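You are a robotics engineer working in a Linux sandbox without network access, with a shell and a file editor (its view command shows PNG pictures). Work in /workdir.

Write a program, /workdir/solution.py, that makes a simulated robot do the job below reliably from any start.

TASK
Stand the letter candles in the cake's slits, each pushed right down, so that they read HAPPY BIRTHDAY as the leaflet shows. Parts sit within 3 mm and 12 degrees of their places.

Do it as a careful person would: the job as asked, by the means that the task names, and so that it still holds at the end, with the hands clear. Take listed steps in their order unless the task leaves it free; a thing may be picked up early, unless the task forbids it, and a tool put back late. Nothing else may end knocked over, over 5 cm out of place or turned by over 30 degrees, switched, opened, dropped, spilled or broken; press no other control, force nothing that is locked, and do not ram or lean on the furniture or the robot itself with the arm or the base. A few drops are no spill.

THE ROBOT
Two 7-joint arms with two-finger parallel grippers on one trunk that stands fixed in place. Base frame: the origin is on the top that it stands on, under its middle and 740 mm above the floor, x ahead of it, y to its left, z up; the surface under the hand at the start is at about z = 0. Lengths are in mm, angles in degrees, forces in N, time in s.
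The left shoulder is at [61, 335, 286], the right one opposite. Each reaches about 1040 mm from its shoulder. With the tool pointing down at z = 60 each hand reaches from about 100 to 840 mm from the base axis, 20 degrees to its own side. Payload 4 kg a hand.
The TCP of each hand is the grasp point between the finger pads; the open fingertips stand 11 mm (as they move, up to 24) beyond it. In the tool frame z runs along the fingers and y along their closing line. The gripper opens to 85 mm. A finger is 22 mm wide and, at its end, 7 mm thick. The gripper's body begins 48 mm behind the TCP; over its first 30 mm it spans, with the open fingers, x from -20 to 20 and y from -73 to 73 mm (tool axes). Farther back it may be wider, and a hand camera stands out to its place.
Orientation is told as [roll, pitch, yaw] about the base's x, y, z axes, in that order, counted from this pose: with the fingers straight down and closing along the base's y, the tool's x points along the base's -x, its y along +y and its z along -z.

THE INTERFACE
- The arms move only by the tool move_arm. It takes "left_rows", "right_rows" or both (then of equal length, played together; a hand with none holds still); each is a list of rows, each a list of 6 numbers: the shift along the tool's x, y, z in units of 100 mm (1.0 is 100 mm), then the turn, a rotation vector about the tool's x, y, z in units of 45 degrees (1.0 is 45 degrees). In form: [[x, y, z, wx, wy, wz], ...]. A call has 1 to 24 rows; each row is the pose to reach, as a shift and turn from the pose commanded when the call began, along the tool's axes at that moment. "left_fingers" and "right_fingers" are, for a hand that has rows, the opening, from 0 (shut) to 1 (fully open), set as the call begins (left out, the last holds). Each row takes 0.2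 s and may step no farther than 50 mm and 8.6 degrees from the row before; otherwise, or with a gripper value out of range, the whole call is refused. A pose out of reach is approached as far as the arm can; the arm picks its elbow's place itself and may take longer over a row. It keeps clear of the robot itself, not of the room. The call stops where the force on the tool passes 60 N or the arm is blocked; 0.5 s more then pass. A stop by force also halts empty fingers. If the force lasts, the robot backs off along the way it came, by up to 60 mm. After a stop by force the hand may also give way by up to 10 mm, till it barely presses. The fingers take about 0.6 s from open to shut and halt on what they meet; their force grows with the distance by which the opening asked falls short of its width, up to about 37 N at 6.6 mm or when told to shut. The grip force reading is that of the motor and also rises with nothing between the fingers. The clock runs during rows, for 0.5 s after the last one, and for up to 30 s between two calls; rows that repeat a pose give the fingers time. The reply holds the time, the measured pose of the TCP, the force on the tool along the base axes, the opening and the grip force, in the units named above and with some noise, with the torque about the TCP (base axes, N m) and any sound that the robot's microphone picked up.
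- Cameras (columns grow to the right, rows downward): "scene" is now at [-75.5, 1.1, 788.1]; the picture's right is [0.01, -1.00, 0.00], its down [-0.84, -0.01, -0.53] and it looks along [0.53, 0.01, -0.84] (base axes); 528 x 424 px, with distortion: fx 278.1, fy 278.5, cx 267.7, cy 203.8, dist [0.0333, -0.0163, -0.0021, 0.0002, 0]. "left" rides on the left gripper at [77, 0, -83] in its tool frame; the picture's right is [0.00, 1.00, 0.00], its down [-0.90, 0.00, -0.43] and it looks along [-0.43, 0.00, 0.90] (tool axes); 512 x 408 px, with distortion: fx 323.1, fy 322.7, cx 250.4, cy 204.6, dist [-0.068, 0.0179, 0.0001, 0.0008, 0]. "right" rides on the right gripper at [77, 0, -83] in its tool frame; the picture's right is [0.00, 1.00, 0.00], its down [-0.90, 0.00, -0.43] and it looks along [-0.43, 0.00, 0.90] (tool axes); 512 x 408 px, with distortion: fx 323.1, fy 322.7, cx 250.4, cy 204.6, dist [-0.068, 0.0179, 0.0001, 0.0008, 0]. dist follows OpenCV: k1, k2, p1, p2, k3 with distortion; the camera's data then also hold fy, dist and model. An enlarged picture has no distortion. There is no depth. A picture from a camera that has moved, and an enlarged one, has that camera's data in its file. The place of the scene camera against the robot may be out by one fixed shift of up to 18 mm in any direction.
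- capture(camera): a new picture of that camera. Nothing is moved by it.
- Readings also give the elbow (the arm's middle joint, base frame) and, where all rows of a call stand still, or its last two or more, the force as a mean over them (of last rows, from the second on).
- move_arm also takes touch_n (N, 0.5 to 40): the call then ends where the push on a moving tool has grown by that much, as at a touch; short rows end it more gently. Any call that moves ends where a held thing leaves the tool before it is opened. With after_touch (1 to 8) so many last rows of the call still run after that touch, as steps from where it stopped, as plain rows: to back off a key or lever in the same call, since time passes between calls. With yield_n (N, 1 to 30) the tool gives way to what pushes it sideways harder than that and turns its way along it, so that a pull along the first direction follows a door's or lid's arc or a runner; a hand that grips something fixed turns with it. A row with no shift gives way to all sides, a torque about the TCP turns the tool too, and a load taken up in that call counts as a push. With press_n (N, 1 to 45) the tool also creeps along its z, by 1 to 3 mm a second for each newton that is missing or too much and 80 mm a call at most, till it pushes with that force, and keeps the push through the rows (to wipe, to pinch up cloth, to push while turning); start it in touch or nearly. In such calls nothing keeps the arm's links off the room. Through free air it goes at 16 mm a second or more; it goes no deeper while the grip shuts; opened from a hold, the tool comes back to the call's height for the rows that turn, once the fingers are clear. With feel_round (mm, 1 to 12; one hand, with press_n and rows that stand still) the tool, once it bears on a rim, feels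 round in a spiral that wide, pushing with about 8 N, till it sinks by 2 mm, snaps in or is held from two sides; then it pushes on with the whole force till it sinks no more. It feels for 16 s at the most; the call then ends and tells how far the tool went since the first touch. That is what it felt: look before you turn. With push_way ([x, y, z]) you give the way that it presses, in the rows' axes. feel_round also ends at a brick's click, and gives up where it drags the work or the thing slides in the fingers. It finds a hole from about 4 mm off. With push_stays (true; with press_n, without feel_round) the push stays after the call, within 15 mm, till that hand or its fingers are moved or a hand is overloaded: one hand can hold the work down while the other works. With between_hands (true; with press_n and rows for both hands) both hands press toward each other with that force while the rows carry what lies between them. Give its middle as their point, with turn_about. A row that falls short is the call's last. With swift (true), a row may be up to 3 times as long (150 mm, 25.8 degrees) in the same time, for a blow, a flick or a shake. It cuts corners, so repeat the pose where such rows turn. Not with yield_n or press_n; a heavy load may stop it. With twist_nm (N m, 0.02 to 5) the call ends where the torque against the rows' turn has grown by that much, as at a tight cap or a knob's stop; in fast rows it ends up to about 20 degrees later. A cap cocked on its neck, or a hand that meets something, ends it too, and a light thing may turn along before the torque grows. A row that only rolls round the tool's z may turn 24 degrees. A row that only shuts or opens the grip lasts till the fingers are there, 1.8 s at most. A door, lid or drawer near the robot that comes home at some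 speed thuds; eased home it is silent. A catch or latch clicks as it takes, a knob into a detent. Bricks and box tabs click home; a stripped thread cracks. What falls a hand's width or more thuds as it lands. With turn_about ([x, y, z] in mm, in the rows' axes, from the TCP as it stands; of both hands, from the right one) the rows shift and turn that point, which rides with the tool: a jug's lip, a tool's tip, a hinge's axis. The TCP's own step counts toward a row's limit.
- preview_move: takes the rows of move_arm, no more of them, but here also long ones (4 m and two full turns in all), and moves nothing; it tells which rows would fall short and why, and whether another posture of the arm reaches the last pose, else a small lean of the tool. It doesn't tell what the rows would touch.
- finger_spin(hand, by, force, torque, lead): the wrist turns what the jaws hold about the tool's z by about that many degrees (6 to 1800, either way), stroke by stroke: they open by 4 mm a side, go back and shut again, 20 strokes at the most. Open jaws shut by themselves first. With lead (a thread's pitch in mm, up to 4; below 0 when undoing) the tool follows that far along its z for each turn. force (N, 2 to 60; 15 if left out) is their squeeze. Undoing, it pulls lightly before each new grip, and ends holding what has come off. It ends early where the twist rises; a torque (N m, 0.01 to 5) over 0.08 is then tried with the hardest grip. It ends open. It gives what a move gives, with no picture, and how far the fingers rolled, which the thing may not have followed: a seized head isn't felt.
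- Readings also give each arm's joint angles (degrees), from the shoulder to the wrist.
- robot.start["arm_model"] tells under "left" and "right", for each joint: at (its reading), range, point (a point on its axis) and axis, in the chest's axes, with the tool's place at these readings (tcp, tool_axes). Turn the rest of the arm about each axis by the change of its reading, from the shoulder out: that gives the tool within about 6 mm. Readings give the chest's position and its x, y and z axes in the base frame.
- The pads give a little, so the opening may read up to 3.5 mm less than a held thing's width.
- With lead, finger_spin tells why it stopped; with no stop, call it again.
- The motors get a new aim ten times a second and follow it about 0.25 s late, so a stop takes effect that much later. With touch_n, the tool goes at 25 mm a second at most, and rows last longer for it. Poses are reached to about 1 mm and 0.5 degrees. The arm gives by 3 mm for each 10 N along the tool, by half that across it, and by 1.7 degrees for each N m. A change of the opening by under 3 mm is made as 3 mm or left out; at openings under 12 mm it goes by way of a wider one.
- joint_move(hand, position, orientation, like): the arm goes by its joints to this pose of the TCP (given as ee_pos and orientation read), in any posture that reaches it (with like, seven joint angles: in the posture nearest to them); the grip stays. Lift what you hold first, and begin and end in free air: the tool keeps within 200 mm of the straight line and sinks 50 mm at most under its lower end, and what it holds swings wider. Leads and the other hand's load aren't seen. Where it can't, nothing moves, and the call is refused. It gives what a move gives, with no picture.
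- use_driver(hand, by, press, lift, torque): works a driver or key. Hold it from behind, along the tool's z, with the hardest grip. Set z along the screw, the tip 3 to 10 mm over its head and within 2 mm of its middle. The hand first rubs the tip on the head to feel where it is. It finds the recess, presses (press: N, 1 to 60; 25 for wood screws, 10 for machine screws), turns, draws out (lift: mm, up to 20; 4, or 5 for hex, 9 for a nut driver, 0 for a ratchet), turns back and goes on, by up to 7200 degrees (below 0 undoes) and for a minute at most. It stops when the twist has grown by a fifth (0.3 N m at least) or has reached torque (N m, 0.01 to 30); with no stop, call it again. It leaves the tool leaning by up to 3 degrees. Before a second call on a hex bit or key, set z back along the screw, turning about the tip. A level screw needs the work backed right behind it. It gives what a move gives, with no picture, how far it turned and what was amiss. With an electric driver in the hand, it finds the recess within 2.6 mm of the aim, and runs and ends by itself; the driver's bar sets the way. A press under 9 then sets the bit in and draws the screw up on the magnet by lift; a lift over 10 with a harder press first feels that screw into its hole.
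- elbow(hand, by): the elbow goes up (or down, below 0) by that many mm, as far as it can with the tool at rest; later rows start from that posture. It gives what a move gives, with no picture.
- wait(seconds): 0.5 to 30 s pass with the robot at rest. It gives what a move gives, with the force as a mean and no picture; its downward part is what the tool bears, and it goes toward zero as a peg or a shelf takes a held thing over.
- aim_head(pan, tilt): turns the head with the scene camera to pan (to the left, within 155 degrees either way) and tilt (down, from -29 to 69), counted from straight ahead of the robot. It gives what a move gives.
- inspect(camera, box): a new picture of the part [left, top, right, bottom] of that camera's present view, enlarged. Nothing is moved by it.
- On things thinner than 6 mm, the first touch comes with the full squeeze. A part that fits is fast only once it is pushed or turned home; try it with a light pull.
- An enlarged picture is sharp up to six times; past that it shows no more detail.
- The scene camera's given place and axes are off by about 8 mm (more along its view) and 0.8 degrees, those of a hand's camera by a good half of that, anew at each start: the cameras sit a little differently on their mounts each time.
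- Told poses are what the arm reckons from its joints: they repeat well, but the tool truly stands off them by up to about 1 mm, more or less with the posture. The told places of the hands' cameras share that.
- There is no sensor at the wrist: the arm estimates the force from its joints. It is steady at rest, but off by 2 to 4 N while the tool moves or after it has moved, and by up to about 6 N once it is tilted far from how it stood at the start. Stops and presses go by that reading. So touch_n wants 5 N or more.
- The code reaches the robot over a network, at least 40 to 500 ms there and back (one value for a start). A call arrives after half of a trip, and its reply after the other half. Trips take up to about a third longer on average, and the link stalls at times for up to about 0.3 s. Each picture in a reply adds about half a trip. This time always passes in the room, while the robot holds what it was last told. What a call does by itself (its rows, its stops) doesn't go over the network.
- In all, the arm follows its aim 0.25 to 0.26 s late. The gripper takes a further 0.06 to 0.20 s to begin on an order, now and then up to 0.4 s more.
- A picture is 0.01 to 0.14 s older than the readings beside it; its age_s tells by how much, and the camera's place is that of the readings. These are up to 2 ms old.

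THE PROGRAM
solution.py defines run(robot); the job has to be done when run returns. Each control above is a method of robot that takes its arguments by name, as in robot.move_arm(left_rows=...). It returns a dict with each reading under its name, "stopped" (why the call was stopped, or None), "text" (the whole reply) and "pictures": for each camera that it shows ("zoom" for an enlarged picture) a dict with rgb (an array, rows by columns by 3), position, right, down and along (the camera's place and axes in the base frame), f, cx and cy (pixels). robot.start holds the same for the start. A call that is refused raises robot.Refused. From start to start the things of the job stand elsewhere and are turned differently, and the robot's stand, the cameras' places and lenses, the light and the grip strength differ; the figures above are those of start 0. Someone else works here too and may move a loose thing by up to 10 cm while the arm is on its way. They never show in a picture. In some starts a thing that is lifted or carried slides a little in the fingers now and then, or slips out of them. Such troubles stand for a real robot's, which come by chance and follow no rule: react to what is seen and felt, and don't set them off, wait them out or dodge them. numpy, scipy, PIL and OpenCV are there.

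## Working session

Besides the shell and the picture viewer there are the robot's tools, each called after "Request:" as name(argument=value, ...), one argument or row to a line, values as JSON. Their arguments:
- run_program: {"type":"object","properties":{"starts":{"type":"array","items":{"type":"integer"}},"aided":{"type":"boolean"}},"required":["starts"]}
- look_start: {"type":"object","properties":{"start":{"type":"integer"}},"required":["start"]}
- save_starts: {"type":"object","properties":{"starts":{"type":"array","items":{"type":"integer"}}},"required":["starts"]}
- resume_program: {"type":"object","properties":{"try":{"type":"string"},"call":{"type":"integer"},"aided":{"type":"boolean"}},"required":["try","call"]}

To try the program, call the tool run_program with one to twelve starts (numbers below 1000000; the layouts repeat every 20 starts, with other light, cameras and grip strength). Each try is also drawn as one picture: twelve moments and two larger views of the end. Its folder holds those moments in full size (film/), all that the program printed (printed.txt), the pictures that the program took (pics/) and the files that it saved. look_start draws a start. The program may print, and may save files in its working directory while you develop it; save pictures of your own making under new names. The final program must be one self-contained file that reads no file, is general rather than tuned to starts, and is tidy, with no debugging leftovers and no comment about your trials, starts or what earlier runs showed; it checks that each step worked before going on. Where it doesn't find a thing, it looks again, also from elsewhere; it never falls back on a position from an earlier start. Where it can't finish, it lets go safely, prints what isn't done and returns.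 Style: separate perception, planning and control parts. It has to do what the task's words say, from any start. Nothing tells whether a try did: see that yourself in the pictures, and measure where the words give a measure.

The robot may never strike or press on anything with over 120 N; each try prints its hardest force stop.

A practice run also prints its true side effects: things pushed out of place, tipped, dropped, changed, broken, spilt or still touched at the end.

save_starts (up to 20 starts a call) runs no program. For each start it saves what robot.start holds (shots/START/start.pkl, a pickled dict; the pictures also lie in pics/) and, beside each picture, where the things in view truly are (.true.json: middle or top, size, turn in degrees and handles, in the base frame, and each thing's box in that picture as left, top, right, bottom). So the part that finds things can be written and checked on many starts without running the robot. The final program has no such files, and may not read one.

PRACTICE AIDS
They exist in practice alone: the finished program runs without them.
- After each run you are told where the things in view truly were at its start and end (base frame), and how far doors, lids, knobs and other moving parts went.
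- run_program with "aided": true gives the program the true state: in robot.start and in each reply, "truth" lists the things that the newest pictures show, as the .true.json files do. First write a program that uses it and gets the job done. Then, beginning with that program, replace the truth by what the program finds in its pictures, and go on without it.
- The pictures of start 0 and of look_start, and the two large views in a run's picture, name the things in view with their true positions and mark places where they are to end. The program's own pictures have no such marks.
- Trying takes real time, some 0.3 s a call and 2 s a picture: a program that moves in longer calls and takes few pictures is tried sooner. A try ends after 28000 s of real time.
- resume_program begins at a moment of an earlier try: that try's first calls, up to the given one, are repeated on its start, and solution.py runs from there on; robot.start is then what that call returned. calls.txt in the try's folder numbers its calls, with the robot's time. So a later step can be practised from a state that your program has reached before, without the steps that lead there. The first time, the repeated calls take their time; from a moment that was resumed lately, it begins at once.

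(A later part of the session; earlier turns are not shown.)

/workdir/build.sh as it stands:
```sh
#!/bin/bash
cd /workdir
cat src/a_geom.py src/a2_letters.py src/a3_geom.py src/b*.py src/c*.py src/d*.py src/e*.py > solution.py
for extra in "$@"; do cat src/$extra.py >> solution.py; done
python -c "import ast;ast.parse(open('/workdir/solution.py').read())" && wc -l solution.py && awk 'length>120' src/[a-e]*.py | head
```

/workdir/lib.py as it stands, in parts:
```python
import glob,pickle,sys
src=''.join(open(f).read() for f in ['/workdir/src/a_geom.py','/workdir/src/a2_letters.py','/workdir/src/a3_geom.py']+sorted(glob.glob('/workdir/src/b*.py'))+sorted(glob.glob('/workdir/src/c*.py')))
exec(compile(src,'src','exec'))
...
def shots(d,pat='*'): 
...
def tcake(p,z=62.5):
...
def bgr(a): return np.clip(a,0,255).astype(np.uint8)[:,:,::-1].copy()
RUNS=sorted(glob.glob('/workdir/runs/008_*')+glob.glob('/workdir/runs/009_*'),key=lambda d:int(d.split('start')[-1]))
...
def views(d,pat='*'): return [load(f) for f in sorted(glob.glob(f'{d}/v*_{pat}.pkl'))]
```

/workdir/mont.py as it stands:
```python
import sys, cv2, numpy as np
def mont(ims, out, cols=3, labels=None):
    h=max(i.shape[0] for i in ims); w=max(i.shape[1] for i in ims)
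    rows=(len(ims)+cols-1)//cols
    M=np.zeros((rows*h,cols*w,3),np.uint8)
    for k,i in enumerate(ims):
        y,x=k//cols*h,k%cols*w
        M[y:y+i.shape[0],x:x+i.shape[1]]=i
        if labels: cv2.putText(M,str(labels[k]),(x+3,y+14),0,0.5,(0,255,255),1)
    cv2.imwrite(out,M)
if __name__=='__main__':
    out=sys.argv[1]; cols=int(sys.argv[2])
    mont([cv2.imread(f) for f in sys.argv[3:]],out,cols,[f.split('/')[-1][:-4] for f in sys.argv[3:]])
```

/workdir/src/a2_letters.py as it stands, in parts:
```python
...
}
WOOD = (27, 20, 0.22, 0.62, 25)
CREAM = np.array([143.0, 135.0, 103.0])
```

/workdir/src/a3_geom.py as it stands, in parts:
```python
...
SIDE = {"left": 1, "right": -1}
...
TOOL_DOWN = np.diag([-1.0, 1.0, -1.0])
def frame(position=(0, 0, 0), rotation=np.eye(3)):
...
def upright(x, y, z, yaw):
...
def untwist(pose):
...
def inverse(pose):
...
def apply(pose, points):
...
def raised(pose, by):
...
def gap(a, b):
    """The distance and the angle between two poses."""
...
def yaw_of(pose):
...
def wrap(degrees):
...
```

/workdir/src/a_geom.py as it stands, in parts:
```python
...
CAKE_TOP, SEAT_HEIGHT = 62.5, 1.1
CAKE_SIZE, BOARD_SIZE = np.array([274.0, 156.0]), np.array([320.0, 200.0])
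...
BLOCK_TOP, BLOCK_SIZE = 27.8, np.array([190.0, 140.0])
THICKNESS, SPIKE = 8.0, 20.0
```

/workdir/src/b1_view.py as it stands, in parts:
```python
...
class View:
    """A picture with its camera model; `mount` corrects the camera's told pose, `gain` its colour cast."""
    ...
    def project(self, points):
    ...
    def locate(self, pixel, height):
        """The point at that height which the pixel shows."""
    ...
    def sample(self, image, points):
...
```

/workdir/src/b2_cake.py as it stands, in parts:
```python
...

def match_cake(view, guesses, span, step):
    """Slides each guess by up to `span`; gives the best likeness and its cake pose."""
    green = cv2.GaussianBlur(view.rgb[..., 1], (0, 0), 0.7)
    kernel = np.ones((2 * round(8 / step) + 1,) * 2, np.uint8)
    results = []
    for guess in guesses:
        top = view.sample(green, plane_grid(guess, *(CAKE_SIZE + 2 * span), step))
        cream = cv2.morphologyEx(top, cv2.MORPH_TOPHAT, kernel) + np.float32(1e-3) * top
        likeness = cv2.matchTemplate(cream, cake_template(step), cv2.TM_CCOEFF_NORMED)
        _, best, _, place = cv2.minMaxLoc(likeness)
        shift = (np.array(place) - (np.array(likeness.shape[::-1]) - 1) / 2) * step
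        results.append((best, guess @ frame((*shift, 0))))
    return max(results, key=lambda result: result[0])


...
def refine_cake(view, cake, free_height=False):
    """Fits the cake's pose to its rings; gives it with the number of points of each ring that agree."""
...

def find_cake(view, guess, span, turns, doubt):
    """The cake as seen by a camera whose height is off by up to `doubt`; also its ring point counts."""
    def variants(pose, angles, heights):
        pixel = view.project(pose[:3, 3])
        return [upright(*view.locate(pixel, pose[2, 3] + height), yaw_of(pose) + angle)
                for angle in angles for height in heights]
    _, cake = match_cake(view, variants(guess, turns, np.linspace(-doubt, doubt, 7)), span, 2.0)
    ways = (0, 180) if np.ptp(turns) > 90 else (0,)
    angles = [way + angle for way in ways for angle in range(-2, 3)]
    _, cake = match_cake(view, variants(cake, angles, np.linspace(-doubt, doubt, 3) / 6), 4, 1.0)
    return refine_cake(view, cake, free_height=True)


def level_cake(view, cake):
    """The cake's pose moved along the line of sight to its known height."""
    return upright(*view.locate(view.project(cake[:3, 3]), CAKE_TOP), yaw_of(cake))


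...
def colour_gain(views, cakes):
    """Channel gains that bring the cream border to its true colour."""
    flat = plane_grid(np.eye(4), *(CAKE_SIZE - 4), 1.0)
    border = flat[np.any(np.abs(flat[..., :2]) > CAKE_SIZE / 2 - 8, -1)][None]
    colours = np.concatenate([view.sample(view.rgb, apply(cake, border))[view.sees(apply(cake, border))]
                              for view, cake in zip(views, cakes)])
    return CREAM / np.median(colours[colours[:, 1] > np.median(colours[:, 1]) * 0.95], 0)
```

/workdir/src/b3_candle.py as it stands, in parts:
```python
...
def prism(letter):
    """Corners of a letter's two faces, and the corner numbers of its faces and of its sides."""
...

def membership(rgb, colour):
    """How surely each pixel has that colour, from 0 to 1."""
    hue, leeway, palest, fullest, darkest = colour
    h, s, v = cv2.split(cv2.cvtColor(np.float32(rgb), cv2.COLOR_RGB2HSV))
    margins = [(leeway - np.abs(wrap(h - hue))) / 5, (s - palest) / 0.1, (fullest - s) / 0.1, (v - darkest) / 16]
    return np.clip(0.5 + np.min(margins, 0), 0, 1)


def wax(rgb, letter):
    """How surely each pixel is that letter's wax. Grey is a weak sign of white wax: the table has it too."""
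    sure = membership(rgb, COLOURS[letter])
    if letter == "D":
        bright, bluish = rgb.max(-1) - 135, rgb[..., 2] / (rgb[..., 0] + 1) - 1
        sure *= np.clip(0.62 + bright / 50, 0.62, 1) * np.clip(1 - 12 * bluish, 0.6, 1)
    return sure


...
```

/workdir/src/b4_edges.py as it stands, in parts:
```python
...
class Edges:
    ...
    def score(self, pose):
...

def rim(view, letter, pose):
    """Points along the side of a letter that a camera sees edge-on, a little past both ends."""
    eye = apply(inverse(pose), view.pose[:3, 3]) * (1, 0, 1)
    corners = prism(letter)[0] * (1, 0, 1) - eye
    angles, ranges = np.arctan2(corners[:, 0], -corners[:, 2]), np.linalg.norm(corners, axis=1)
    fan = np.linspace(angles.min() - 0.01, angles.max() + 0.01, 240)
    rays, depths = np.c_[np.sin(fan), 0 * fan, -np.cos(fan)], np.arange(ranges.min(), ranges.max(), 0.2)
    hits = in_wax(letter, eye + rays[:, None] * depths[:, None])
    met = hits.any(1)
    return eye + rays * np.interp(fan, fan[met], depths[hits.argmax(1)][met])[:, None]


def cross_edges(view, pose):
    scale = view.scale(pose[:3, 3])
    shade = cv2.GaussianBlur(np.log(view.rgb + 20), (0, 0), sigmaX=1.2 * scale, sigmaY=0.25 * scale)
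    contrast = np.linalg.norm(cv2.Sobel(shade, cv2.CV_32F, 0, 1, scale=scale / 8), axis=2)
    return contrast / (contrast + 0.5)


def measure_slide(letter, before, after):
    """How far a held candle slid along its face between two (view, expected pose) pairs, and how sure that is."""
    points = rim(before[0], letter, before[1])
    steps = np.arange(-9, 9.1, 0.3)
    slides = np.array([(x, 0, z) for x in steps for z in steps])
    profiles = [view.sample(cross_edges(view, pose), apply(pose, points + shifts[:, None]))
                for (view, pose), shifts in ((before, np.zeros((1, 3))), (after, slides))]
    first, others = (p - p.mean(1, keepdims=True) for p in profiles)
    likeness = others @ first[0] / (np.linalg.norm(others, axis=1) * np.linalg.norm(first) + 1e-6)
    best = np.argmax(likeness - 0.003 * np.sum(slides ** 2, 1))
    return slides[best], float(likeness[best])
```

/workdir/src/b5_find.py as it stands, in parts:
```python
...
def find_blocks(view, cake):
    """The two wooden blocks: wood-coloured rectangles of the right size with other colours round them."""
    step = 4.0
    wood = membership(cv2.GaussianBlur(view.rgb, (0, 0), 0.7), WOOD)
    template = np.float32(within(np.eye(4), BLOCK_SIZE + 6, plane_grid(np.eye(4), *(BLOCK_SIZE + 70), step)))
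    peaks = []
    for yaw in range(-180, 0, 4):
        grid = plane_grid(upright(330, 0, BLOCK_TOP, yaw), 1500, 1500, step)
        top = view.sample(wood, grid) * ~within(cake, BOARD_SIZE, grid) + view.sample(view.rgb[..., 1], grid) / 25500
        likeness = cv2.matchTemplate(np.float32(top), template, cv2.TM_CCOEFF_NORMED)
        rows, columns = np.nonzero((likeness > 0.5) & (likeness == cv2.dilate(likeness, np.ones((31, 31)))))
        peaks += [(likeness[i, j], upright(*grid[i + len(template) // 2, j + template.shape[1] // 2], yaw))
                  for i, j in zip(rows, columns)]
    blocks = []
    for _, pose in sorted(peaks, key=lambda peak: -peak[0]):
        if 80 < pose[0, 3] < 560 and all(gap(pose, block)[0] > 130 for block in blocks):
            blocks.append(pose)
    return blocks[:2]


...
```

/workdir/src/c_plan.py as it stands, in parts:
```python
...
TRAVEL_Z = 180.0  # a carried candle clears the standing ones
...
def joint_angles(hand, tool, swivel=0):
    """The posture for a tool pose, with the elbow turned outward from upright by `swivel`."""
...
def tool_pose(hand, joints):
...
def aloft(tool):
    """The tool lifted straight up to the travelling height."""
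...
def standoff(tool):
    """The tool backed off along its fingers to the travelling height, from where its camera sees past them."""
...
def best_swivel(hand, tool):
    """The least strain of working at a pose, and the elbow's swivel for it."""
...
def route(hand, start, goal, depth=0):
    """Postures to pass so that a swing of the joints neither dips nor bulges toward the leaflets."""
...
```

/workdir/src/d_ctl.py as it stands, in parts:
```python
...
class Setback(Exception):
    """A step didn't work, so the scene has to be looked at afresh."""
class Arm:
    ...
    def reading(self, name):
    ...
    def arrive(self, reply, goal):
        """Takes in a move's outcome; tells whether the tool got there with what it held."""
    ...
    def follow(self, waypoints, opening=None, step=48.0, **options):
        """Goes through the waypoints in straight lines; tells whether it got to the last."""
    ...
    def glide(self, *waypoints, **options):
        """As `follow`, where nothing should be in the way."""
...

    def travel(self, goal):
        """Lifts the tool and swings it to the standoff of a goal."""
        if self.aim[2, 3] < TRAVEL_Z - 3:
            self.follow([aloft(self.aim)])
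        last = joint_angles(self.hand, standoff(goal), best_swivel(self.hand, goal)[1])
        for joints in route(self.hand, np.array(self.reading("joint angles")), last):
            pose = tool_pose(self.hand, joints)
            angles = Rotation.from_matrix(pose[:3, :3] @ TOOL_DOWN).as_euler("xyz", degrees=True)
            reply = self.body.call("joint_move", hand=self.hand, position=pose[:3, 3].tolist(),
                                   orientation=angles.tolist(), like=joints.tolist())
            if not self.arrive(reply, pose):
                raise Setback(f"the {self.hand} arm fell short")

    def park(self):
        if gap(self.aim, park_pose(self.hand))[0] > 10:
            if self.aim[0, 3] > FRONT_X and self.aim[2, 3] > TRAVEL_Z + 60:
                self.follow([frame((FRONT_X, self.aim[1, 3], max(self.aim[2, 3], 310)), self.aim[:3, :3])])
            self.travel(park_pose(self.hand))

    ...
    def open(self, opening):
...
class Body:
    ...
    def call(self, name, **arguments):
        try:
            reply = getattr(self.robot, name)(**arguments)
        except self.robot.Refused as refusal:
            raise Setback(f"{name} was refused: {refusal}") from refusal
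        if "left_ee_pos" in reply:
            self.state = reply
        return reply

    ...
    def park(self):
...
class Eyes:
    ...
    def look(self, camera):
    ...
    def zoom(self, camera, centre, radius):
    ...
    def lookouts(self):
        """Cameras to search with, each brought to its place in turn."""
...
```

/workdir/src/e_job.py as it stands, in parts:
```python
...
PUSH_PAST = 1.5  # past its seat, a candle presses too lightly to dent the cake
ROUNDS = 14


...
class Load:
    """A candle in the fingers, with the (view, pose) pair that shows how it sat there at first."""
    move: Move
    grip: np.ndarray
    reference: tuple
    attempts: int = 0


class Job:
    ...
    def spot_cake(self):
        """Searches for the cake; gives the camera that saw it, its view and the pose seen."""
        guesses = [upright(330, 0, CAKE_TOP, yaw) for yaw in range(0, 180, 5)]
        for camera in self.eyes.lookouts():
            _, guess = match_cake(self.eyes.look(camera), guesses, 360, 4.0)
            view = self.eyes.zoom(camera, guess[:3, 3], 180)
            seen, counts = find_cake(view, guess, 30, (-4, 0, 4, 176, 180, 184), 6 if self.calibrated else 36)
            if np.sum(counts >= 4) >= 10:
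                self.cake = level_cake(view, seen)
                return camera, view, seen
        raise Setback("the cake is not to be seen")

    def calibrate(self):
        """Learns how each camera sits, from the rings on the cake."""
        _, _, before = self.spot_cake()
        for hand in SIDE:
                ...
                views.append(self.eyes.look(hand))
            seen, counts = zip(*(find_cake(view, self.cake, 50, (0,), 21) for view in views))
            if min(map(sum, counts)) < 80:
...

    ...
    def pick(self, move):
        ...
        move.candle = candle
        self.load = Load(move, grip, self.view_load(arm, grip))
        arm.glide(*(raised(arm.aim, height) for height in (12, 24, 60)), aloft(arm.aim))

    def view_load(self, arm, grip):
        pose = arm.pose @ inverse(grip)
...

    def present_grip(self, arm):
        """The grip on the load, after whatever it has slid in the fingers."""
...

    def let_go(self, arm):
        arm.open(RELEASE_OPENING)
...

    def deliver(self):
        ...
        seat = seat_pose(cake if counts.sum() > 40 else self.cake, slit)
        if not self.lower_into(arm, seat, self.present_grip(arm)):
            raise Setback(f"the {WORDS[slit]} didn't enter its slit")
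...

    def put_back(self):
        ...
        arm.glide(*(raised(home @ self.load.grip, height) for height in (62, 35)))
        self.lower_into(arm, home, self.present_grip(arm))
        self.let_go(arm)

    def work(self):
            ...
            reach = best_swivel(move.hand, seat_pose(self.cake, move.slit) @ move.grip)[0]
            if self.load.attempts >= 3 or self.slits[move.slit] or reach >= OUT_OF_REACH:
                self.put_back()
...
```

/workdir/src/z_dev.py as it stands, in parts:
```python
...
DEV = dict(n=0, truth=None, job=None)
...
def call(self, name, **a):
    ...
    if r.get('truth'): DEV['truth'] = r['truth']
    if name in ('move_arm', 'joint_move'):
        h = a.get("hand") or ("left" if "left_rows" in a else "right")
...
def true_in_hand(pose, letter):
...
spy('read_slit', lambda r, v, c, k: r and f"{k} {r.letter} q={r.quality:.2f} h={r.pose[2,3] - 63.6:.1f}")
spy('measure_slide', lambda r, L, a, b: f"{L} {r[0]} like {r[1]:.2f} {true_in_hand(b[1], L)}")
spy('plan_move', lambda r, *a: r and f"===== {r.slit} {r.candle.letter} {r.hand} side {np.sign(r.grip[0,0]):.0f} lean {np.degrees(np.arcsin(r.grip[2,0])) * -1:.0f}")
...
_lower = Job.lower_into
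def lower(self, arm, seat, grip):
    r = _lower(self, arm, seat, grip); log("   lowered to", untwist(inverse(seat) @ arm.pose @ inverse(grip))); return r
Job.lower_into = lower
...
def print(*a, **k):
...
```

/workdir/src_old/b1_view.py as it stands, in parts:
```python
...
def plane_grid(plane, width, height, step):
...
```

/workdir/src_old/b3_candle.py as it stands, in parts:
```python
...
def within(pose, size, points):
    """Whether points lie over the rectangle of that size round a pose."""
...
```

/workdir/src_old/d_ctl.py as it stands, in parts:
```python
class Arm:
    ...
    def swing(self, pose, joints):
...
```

```bash
cd /workdir && cat > t22.py <<'E'
from lib import *
import sys
def pairs(d):
    out=[];ref=None
    log=open(d+'/log.txt').read().split('\n')
    ms={int(l.split()[0][1:]):l for l in log if 'measure_slide' in l}
    for v in views(d,'view_load'):
        n=int(v.name.split('/v')[-1][:3])
        if n in ms: out.append((ref,v,ms[n]))
        else: ref=v
    return out
if __name__=='__main__':
    ims=[];lab=[]
    for d,ns in (('runs/010_start3',(79,123,148,285,304,324,344)),('runs/010_start28',(213,191))):
        for a,b,l in pairs(d):
            if int(l.split()[0][1:]) in ns:
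                ims+=[bgr(a.rgb),bgr(b.rgb)];lab+=['ref',' '.join(l.split()[2:])[:34]]
    mont([cv2.resize(i,(330,330*i.shape[0]//i.shape[1])) for i in ims],'my/a.png',6,lab)
E
python t22.py
```

```text
(no output)
```

View /workdir/my/a.png

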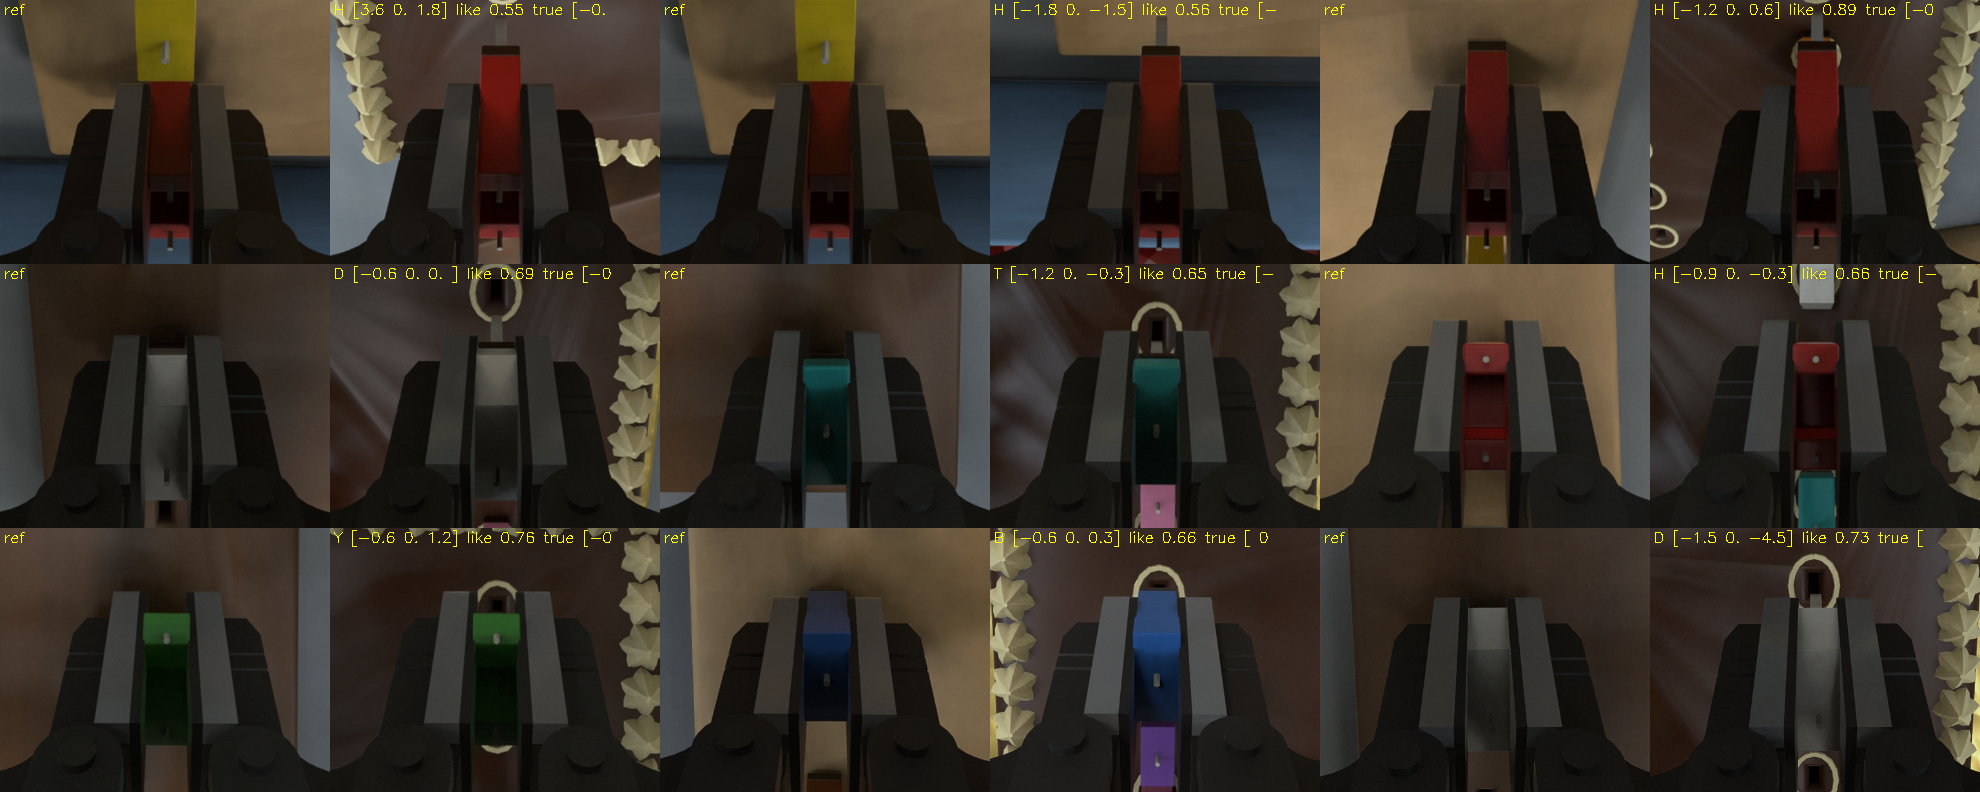

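```bash
cd /workdir && cat > t23.py <<'E'
from lib import *
V=[v for v in views('runs/010_start3','spot_cake') if not v.meta['args']]
V=[v for v in V if 360<=int(v.name.split('/v')[-1][:3])<=380]
CHOC=(10,22,0.12,0.75,0)
ims=[]
for v in V[:4]:
    ims.append(bgr(v.rgb)[:408,:512])
for v in V[:4]:
    s=cv2.GaussianBlur(v.rgb,(0,0),0.7)
    m=membership(s,CHOC)*np.clip((110-s.max(-1))/30,0,1); c=membership(s,(46,14,0.15,0.45,70))
    ims.append(bgr(np.dstack([m*255,c*255,0*m]))[:408,:512])
mont(ims,'my/a.png',4)
E
python t23.py
```

```text
(no output)
```

View /workdir/my/a.png

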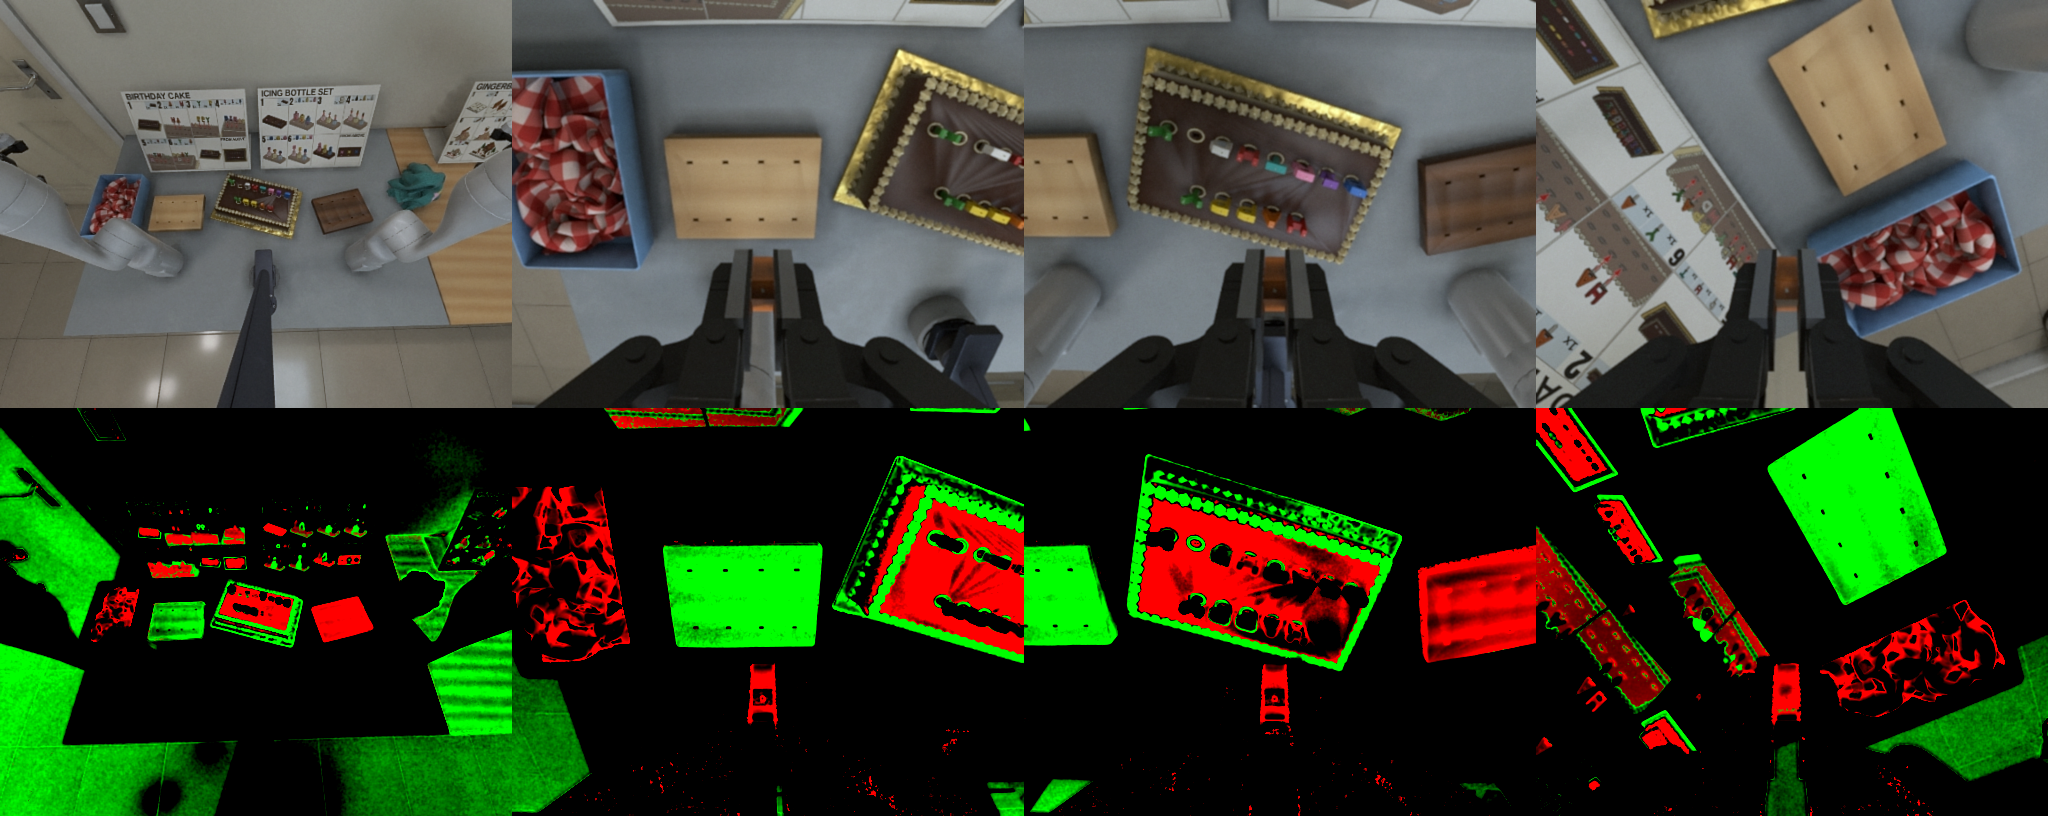

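```bash
cd /workdir && python - <<'E'
def sub(f,a,b):
    s=open(f).read(); assert a in s,(f,a); open(f,'w').write(s.replace(a,b,1))
def cut(f,a,b):
    s=open(f).read(); i=s.index(a); j=s.index(b,i) if b else len(s); open(f,'w').write(s[:i]+s[j:]); return s[i:j]
sub('src/a2_letters.py',"WOOD = (27, 20, 0.22, 0.62, 25)\nCREAM = np.array([143.0, 135.0, 103.0])\n","WOOD, CHOCOLATE, CREAM = (27, 20, 0.22, 0.62, 25), (10, 24, 0.12, 0.75, 0), (46, 16, 0.14, 0.48, 60)\nCREAM_RGB = np.array([143.0, 135.0, 103.0])\n")
sub('src/b2_cake.py',"return CREAM / np","return CREAM_RGB / np")
m=cut('src/b3_candle.py','def membership(','def wax(')
open('src/b1_view.py','a').write('\n\n'+m+'''def sweep(height, step, score):
    """The peaks, best first, of a score that is worked out on level grids of all turns over the workplace."""
    peaks = []
    for yaw in range(-180, 0, 4):
        grid = plane_grid(upright(330, 0, height, yaw), 1500, 1500, step)
        scores = score(grid)
        best = (scores > 0.7 * scores.max()) & (scores == cv2.dilate(scores, np.ones((31, 31))))
        peaks += [(value, upright(*place, yaw)) for value, place in zip(scores[best], grid[best])]
    return [pose for _, pose in sorted(peaks, key=lambda peak: -peak[0]) if 80 < pose[0, 3] < 600]
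''')
cut('src/b2_cake.py','def find_cake(','def level_cake')
sub('src/b2_cake.py','def level_cake','''def find_cake(view, guess, span, doubt):
    """The cake near a guess, for a camera whose height is off by up to `doubt`; also its ring point counts."""
    def variants(pose, angles, heights):
        pixel = view.project(pose[:3, 3])
        return [upright(*view.locate(pixel, pose[2, 3] + height), yaw_of(pose) + angle)
                for angle in angles for height in heights]
    cake = match_cake(view, variants(guess, (-3, 0, 3), np.linspace(-doubt, doubt, 7)), span, 2.0)
    cake = match_cake(view, variants(cake, range(-2, 3), np.linspace(-doubt, doubt, 3) / 6), 4, 1.0)
    return refine_cake(view, cake, free_height=True)


def level_cake''')
sub('src/b2_cake.py','''def match_cake(view, guesses, span, step):
    """Slides each guess by up to `span`; gives the best likeness and its cake pose."""''','''def rough_cakes(view):
    """Poses at which a view shows a dark chocolate top with a cream border, best first."""
    step, smooth = 4.0, cv2.GaussianBlur(view.rgb, (0, 0), 0.7)
    chocolate = membership(smooth, CHOCOLATE) * np.clip((120 - smooth.max(-1)) / 30, 0, 1)
    inner = within(np.eye(4), CAKE_SIZE - 20, plane_grid(np.eye(4), *CAKE_SIZE, step))
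    parts = ((chocolate, inner / np.sum(inner)), (membership(smooth, CREAM), ~inner / np.sum(~inner)))
    return sweep(CAKE_TOP, step, lambda grid: np.prod(
        [cv2.filter2D(view.sample(colour, grid), -1, part) for colour, part in parts], 0))


def match_cake(view, guesses, span, step):
    """Slides each guess by up to `span`; gives the pose that looks most like the cake."""''')
sub('src/b2_cake.py',"    return max(results, key=lambda result: result[0])\n","    return max(results, key=lambda result: result[0])[1]\n")
cut('src/b5_find.py','    peaks = []\n    for yaw','    return blocks[:2]')
sub('src/b5_find.py','    return blocks[:2]','''
    def likeness(grid):
        top = view.sample(wood, grid) * ~within(cake, BOARD_SIZE, grid) + view.sample(view.rgb[..., 1], grid) / 25500
        scores = cv2.matchTemplate(np.float32(top), template, cv2.TM_CCOEFF_NORMED)
        return np.pad(scores, [(side // 2,) for side in template.shape])
    blocks = []
    for pose in sweep(BLOCK_TOP, step, likeness):
        if all(gap(pose, block)[0] > 130 for block in blocks):
            blocks.append(pose)
    return blocks[:2]''')
cut('src/b4_edges.py','def rim(',None)
open('src/b4_edges.py','a').write('''def cross_edges(view, pose):
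    """The contrast of the edges that run across a held letter's side."""
    scale = view.scale(pose[:3, 3])
    shade = cv2.GaussianBlur(np.log(view.rgb + 20), (0, 0), sigmaX=1.2 * scale, sigmaY=0.3 * scale)
    contrast = np.linalg.norm(cv2.Sobel(shade, cv2.CV_32F, 0, 1, scale=scale / 8), axis=2)
    return contrast / (contrast + 0.5)


def measure_slide(letter, before, after):
    """How far a held candle slid across the line of sight between two (view, expected pose) pairs."""
    middle = np.array([0, 0, 16.0])
    eye = apply(inverse(before[1]), before[0].pose[:3, 3]) * (1, 0, 1)
    sight = (middle - eye) / np.linalg.norm(middle - eye)
    across, rays = np.cross(sight, (0, 1, 0)), prism(letter)[0] - eye
    extent = rays @ across / (rays @ sight) * np.linalg.norm(middle - eye)
    places, shifts = np.arange(extent.min() - 1, extent.max() + 1, 0.15), np.arange(-7, 7.1, 0.2)
    profiles = [view.sample(cross_edges(view, pose), apply(pose, middle + np.add.outer(by, places)[..., None] * across))
                for (view, pose), by in ((before, [0]), (after, shifts))]
    first, others = (profile - profile.mean(1, keepdims=True) for profile in profiles)
    likeness = others @ first[0] / (np.linalg.norm(others, axis=1) * np.linalg.norm(first) + 1e-6)
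    best = np.argmax(likeness - 0.03 * np.abs(shifts))
    return across * shifts[best] * (likeness[best] > 0.55)
''')
E
cat > t24.py <<'E'
from lib import *
import time
def both(v,g,doubt): return sorted((find_cake(v,g@upright(0,0,0,w),24,doubt) for w in (0,180)),key=lambda f:-f[1].sum())
for d in RUNS:
    t0=time.time(); p=shots(d,'zoomfull')[0]; T=tcake(p); out=d[-7:]
    for v in (View(p),view(d,p)):
        g=rough_cakes(v)[0]; out+=f" | {g[:2,3]-T[:2,3]} {wrap(2*(yaw_of(g)-yaw_of(T)))/2:.0f}"
    g=rough_cakes(View(p))[0]; F=both(View(shots(d,'cake')[0]),g,36); out+=f" | {F[0][1].sum()} {F[1][1].sum()} {wrap(yaw_of(F[0][0])-yaw_of(T)):.1f}"
    g=rough_cakes(view(d,p))[0]; F=both(view(d,shots(d,'end')[0]),g,6); out+=f" | end {F[0][1].sum()} {(F[0][1]>=4).sum()} / {F[1][1].sum()} {(F[1][1]>=4).sum()} {wrap(yaw_of(F[0][0])-yaw_of(T)):.1f}"
    print(out,[(int(b[0,3]),int(b[1,3]),int(yaw_of(b))) for b in find_blocks(view(d,p),T)],round(time.time()-t0,1))
for v in [v for v in views('runs/010_start3','spot_cake') if not v.meta['args'] and 360<=int(v.name.split('/v')[-1][:3])<=380]:
    g=rough_cakes(v)
    if g: F=both(v,g[0],6); print(v.meta['cam'],g[0][:2,3],yaw_of(g[0]),F[0][0][:3,3],yaw_of(F[0][0]),F[0][1],F[1][1].sum())
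E
python t24.py
cat > t25.py <<'E'
from t22 import *
import re
exec(src.replace("    return across * shifts[best] * (likeness[best] > 0.55)","    return shifts[best],likeness[best],across"))
E0=[];L0=[]
for d in sys.argv[1:]:
    for a,b,l in pairs(d):
        L=l.split()[2]; n=int(l.split()[0][1:])
        def pose(v): 
            return v.meta['pose']
        # rebuild the expected pose from the zoom's centre and the tool's lean
        def exp(v):
            T=v.meta['tools'][v.meta['cam']]; y=T[:3,1]*(1,1,0); y/=np.linalg.norm(y); R=np.c_[np.cross(y,(0,0,1)),y,(0,0,1)]
            return frame(v.meta['args'][0]-(0,0,14),R)
        pa=exp(a); Ta,Tb=(v.meta['tools'][v.meta['cam']] for v in (a,b)); pb=Tb@inverse(Ta)@pa
        s,k,ac=measure_slide(L,(a,pa),(b,pb)); E0.append(s); L0.append(k)
        errs=[measure_slide(L,(a,pa),(b,pb@frame(-x*ac)))[0]-x-s for x in (-4,-2,2,4)]
        print(n,L,f"{s:.1f} {k:.2f}",np.round(errs,1) if np.abs(errs).max()>0.3 else '',end=' | ')
E
python t25.py runs/010_start3 runs/010_start28
```

```text
_start2 | [10.3   5.15] -1 | [1.73 2.6 ] -1 | 312 40 -0.1 | end 158 13 / 15 1 -0.1 [(329, 229, -96), (332, -392, -92)] 4.6
_start3 | [8.69 9.52] -1 | [ 1.17 -0.65] -1 | 312 40 0.6 | end 145 13 / 13 0 0.0 [(238, 325, -88), (229, -292, -76)] 4.2
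_start4 | [ 4.25 25.06] 2 | [1.09 0.93] 2 | 308 39 1.0 | end 158 13 / 18 1 0.0 [(343, 275, -92), (331, -332, -108)] 4.3
_start5 | [-0.99 23.25] 0 | [-0.04  2.88] 0 | 292 38 -0.6 | end 150 13 / 20 1 -0.1 [(245, 327, -92), (228, -277, -80)] 4.2
_start6 | [-5.77 13.72] 1 | [1.81 1.45] 1 | 312 40 0.1 | end 153 13 / 22 1 -0.1 [(329, 320, -100), (337, -304, -84)] 4.3
_start7 | [-15.86   2.28] -1 | [0.13 1.72] -1 | 312 40 0.9 | end 147 13 / 16 1 -0.0 [(287, 273, -92), (271, -306, -92)] 4.4
start28 | [ 6.38 -3.65] 1 | [0.1  2.72] 1 | 312 40 0.7 | end 140 13 / 22 1 0.3 [(245, 227, -92), (227, -379, -88)] 4.3
start29 | [6.21 9.43] 2 | [2.49 1.3 ] 2 | 312 40 0.4 | end 155 13 / 21 0 0.3 [(273, 223, -96), (290, -357, -104)] 4.2
start30 | [ 4.05 15.58] -2 | [ 1.74 -0.75] -2 | 312 41 -1.1 | end 140 13 / 13 0 -0.1 [(229, 211, -92), (230, -375, -96)] 4.2
start31 | [ 4.5 15.5] 0 | [-0.06 -0.35] 0 | 312 40 0.3 | end 156 13 / 25 1 -0.1 [(295, 174, -88), (274, -452, -96)] 4.1
start32 | [13.44 18.28] -2 | [0.84 0.81] -2 | 292 38 -0.6 | end 157 13 / 24 1 0.2 [(295, 290, -88), (284, -345, -76)] 4.3
start33 | [ 6.3  -4.03] -1 | [2.44 0.11] -1 | 312 40 0.5 | end 149 13 / 20 1 0.2 [(243, 320, -84), (219, -285, -84)] 4.4
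start34 | [9.41 4.9 ] 0 | [1.89 2.17] 0 | 312 40 -0.2 | end 134 13 / 0 0 0.1 [(322, 207, -88), (320, -379, -92)] 4.3
start36 | [-2.34  3.89] -1 | [ 1.52 -0.24] -1 | 312 40 -0.9 | end 154 13 / 24 1 -0.1 [(329, 313, -84), (339, -274, -72)] 4.5
scene [274.17  22.35] -108.0 [272.5   21.85  65.77] 73.10500272717876 [3 1 0 0 4 0 0 0 0 0 0 4 0] 0
left [283.97  65.43] -108.0 [284.74  65.11  62.49] -106.83210063512992 [18 15 15  0  0  0  0  0 17  8  9  7  0] 0
left [274.17  22.35] -108.0 [271.89  22.62  62.61] 73.15626672130801 [ 7  8 11 11 19  9  3  5 15  6  6 24 15] 0
left [237.79 516.8 ] -72.0 [228.75 498.08  57.5 ] -77.0 [0 0 0 0 0 0 0 0 0 0 0 0 0] 0
right [265.52  -4.28] -108.0 [272.1   21.96  63.71] 73.43309777383654 [ 7  5  0  0  0  8 12  7  0  0  0  0  0] 0
right [274.17  22.35] -108.0 [272.36  21.8   62.43] 73.35873923134353 [ 7  7 11 11 18  9  7  5 15  7  5 24 16] 0
right [ 306.95 -767.66] -80.0 [ 281.71 -798.03   56.5 ] -85.0 [0 0 0 0 0 0 0 0 0 0 0 0 0] 0
61 A -0.4 0.90  | 79 H -0.4 0.48  | 94 H 0.0 0.49  | 109 H 0.0 0.48  | 123 H -0.4 0.54  | 148 H -0.2 0.87  | 166 P 0.6 0.67  | 184 Y 0.6 0.88  | 204 P 0.8 0.74  | 222 I 0.0 0.82  | 240 R 0.2 0.88  | 263 B 0.0 0.85  | 285 D 0.4 0.71  | 304 T 1.0 0.66  | 324 H 0.8 0.66  | 344 Y 0.8 0.80  | 560 A 1.0 0.93  | 59 A 0.0 0.93  | 77 H -0.2 0.92  | 95 Y -0.4 0.85  | 113 P 0.4 0.82  | 135 P 0.0 0.67  | 153 R 0.2 0.84  | 173 I 0.2 0.92  | 191 B -0.4 0.73  | 213 D 0.0 0.68  | 231 T 0.0 0.94  | 253 H 0.0 0.93  | 271 A 0.4 0.93  | 290 Y -0.2 0.92  | 
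```

```bash
cd /workdir && python - <<'E'
def sub(f,a,b):
    s=open(f).read(); assert a in s,(f,a); open(f,'w').write(s.replace(a,b,1))
def rep(f,a,b,new):
    s=open(f).read(); i=s.index(a); j=s.index(b,i) if b else len(s); open(f,'w').write(s[:i]+new+s[j:])
J='src/e_job.py'
rep(J,"        guesses = [upright(330","        raise Setback(\"the cake is not",'''        doubt = 6 if self.calibrated else 36
        for camera in self.eyes.lookouts():
            for guess in rough_cakes(self.eyes.look(camera))[:1]:
                view = self.eyes.zoom(camera, guess[:3, 3], 180)
                fits = [find_cake(view, guess @ upright(0, 0, 0, way), 24, doubt) for way in (0, 180)]
                seen, counts = max(fits, key=lambda fit: fit[1].sum())
                if np.sum(counts >= 3) >= 11:
                    self.cake = level_cake(view, seen)
                    return camera, view, seen
''')
sub(J,"find_cake(view, self.cake, 50, (0,), 21)","find_cake(view, self.cake, 50, 21)")
sub(J,'''        self.load = Load(move, grip, self.view_load(arm, grip))
        arm.glide(*(raised(arm.aim, height) for height in (12, 24, 60)), aloft(arm.aim))
''','''        self.load = Load(move, grip)
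        arm.glide(raised(arm.aim, 14))
        self.load.reference = self.view_load(arm)
        arm.glide(raised(arm.aim, 16), aloft(arm.aim))
''')
sub(J,"    reference: tuple\n","    reference: tuple = None\n")
rep(J,"    def view_load(","    def let_go(",'''    def view_load(self, arm):
        pose = arm.pose @ inverse(self.load.grip)
        return self.eyes.zoom(arm.hand, apply(pose, (0, 0, 14)), 26), pose

    def lower_into(self, arm, seat):
        """Feels for the slit along the letter's face and pushes the load down; tells whether its spike went in."""
        load, slide = self.load, np.zeros(3)
        if load.reference:
            slide = measure_slide(load.move.candle.letter, load.reference, self.view_load(arm))
        for aside in SEARCH:
            goal = seat @ frame((aside, 0, 0) - slide) @ load.grip
            arm.glide(raised(goal, SPIKE + 7))
            arm.follow([raised(goal, -PUSH_PAST)], step=3, touch_n=TOUCH)
            if 1.5 < arm.pose[2, 3] - goal[2, 3] < SPIKE - 6:
                arm.follow([raised(goal, -PUSH_PAST)], step=3, touch_n=TOUCH)
            if arm.pose[2, 3] - goal[2, 3] < SPIKE - 6:
                return True
            arm.glide(raised(arm.aim, 8))
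        return False

''')
sub(J,"self.lower_into(arm, seat, self.present_grip(arm))","self.lower_into(arm, seat)")
sub(J,"self.lower_into(arm, home, self.present_grip(arm))","self.lower_into(arm, home)")
sub(J,"ROUNDS = 14\n","TOUCH = 6\nSEARCH = (0, 2.5, -2.5, 5, -5)  # where a spike is tried, along the letter's face\nROUNDS = 14\n")
sub(J,"self.load.attempts >= 3","self.load.attempts >= 2")
D='src/d_ctl.py'
rep(D,"    def travel(self","    def park(self",'''    def swing(self, goal):
        """Goes by the joints to the standoff of a goal; tells whether it got there."""
        last = joint_angles(self.hand, standoff(goal), best_swivel(self.hand, goal)[1])
        for joints in route(self.hand, np.array(self.reading("joint angles")), last):
            pose = tool_pose(self.hand, joints)
            angles = Rotation.from_matrix(pose[:3, :3] @ TOOL_DOWN).as_euler("xyz", degrees=True)
            reply = self.body.call("joint_move", hand=self.hand, position=pose[:3, 3].tolist(),
                                   orientation=angles.tolist(), like=joints.tolist())
            if not self.arrive(reply, pose):
                return False
        return True

    def travel(self, goal):
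        """Lifts the tool and swings it to the standoff of a goal, if need be by way of open space."""
        if self.aim[2, 3] < TRAVEL_Z - 3:
            self.follow([aloft(self.aim)])
        if not self.swing(goal):
            self.follow([frame((320, 200 * SIDE[self.hand], 260), self.aim[:3, :3])])
            if not self.swing(goal):
                raise Setback(f"the {self.hand} arm finds no way")

''')
sub(D,'''            raise Setback(f"{name} was refused: {refusal}") from refusal
''','''            return {"stopped": str(refusal)}
''')
Z='src/z_dev.py'
sub(Z,"    if name in ('move_arm', 'joint_move'):","    if 'time' not in r and r.get('stopped'): print('REFUSED', name, r['stopped'], a)\n    elif name in ('move_arm', 'joint_move'):")
sub(Z,'''f"{L} {r[0]} like {r[1]:.2f} {true_in_hand(b[1], L)}"''','''f"{L} {r} {true_in_hand(b[1], L)}"''')
sub(Z,'''def lower(self, arm, seat, grip):
    r = _lower(self, arm, seat, grip); log("   lowered to", untwist(inverse(seat) @ arm.pose @ inverse(grip))); return r''','''def lower(self, arm, seat):
    n = DEV['n']; r = _lower(self, arm, seat); e = untwist(inverse(seat) @ arm.pose @ inverse(self.load.grip)); log("   lowered to", e)
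    if DEV['n'] - n > 3: print("dev: insertion took", DEV['n'] - n, "calls", e[:3])
    return r''')
E
./build.sh z_dev
```

```text
1178 solution.py
```

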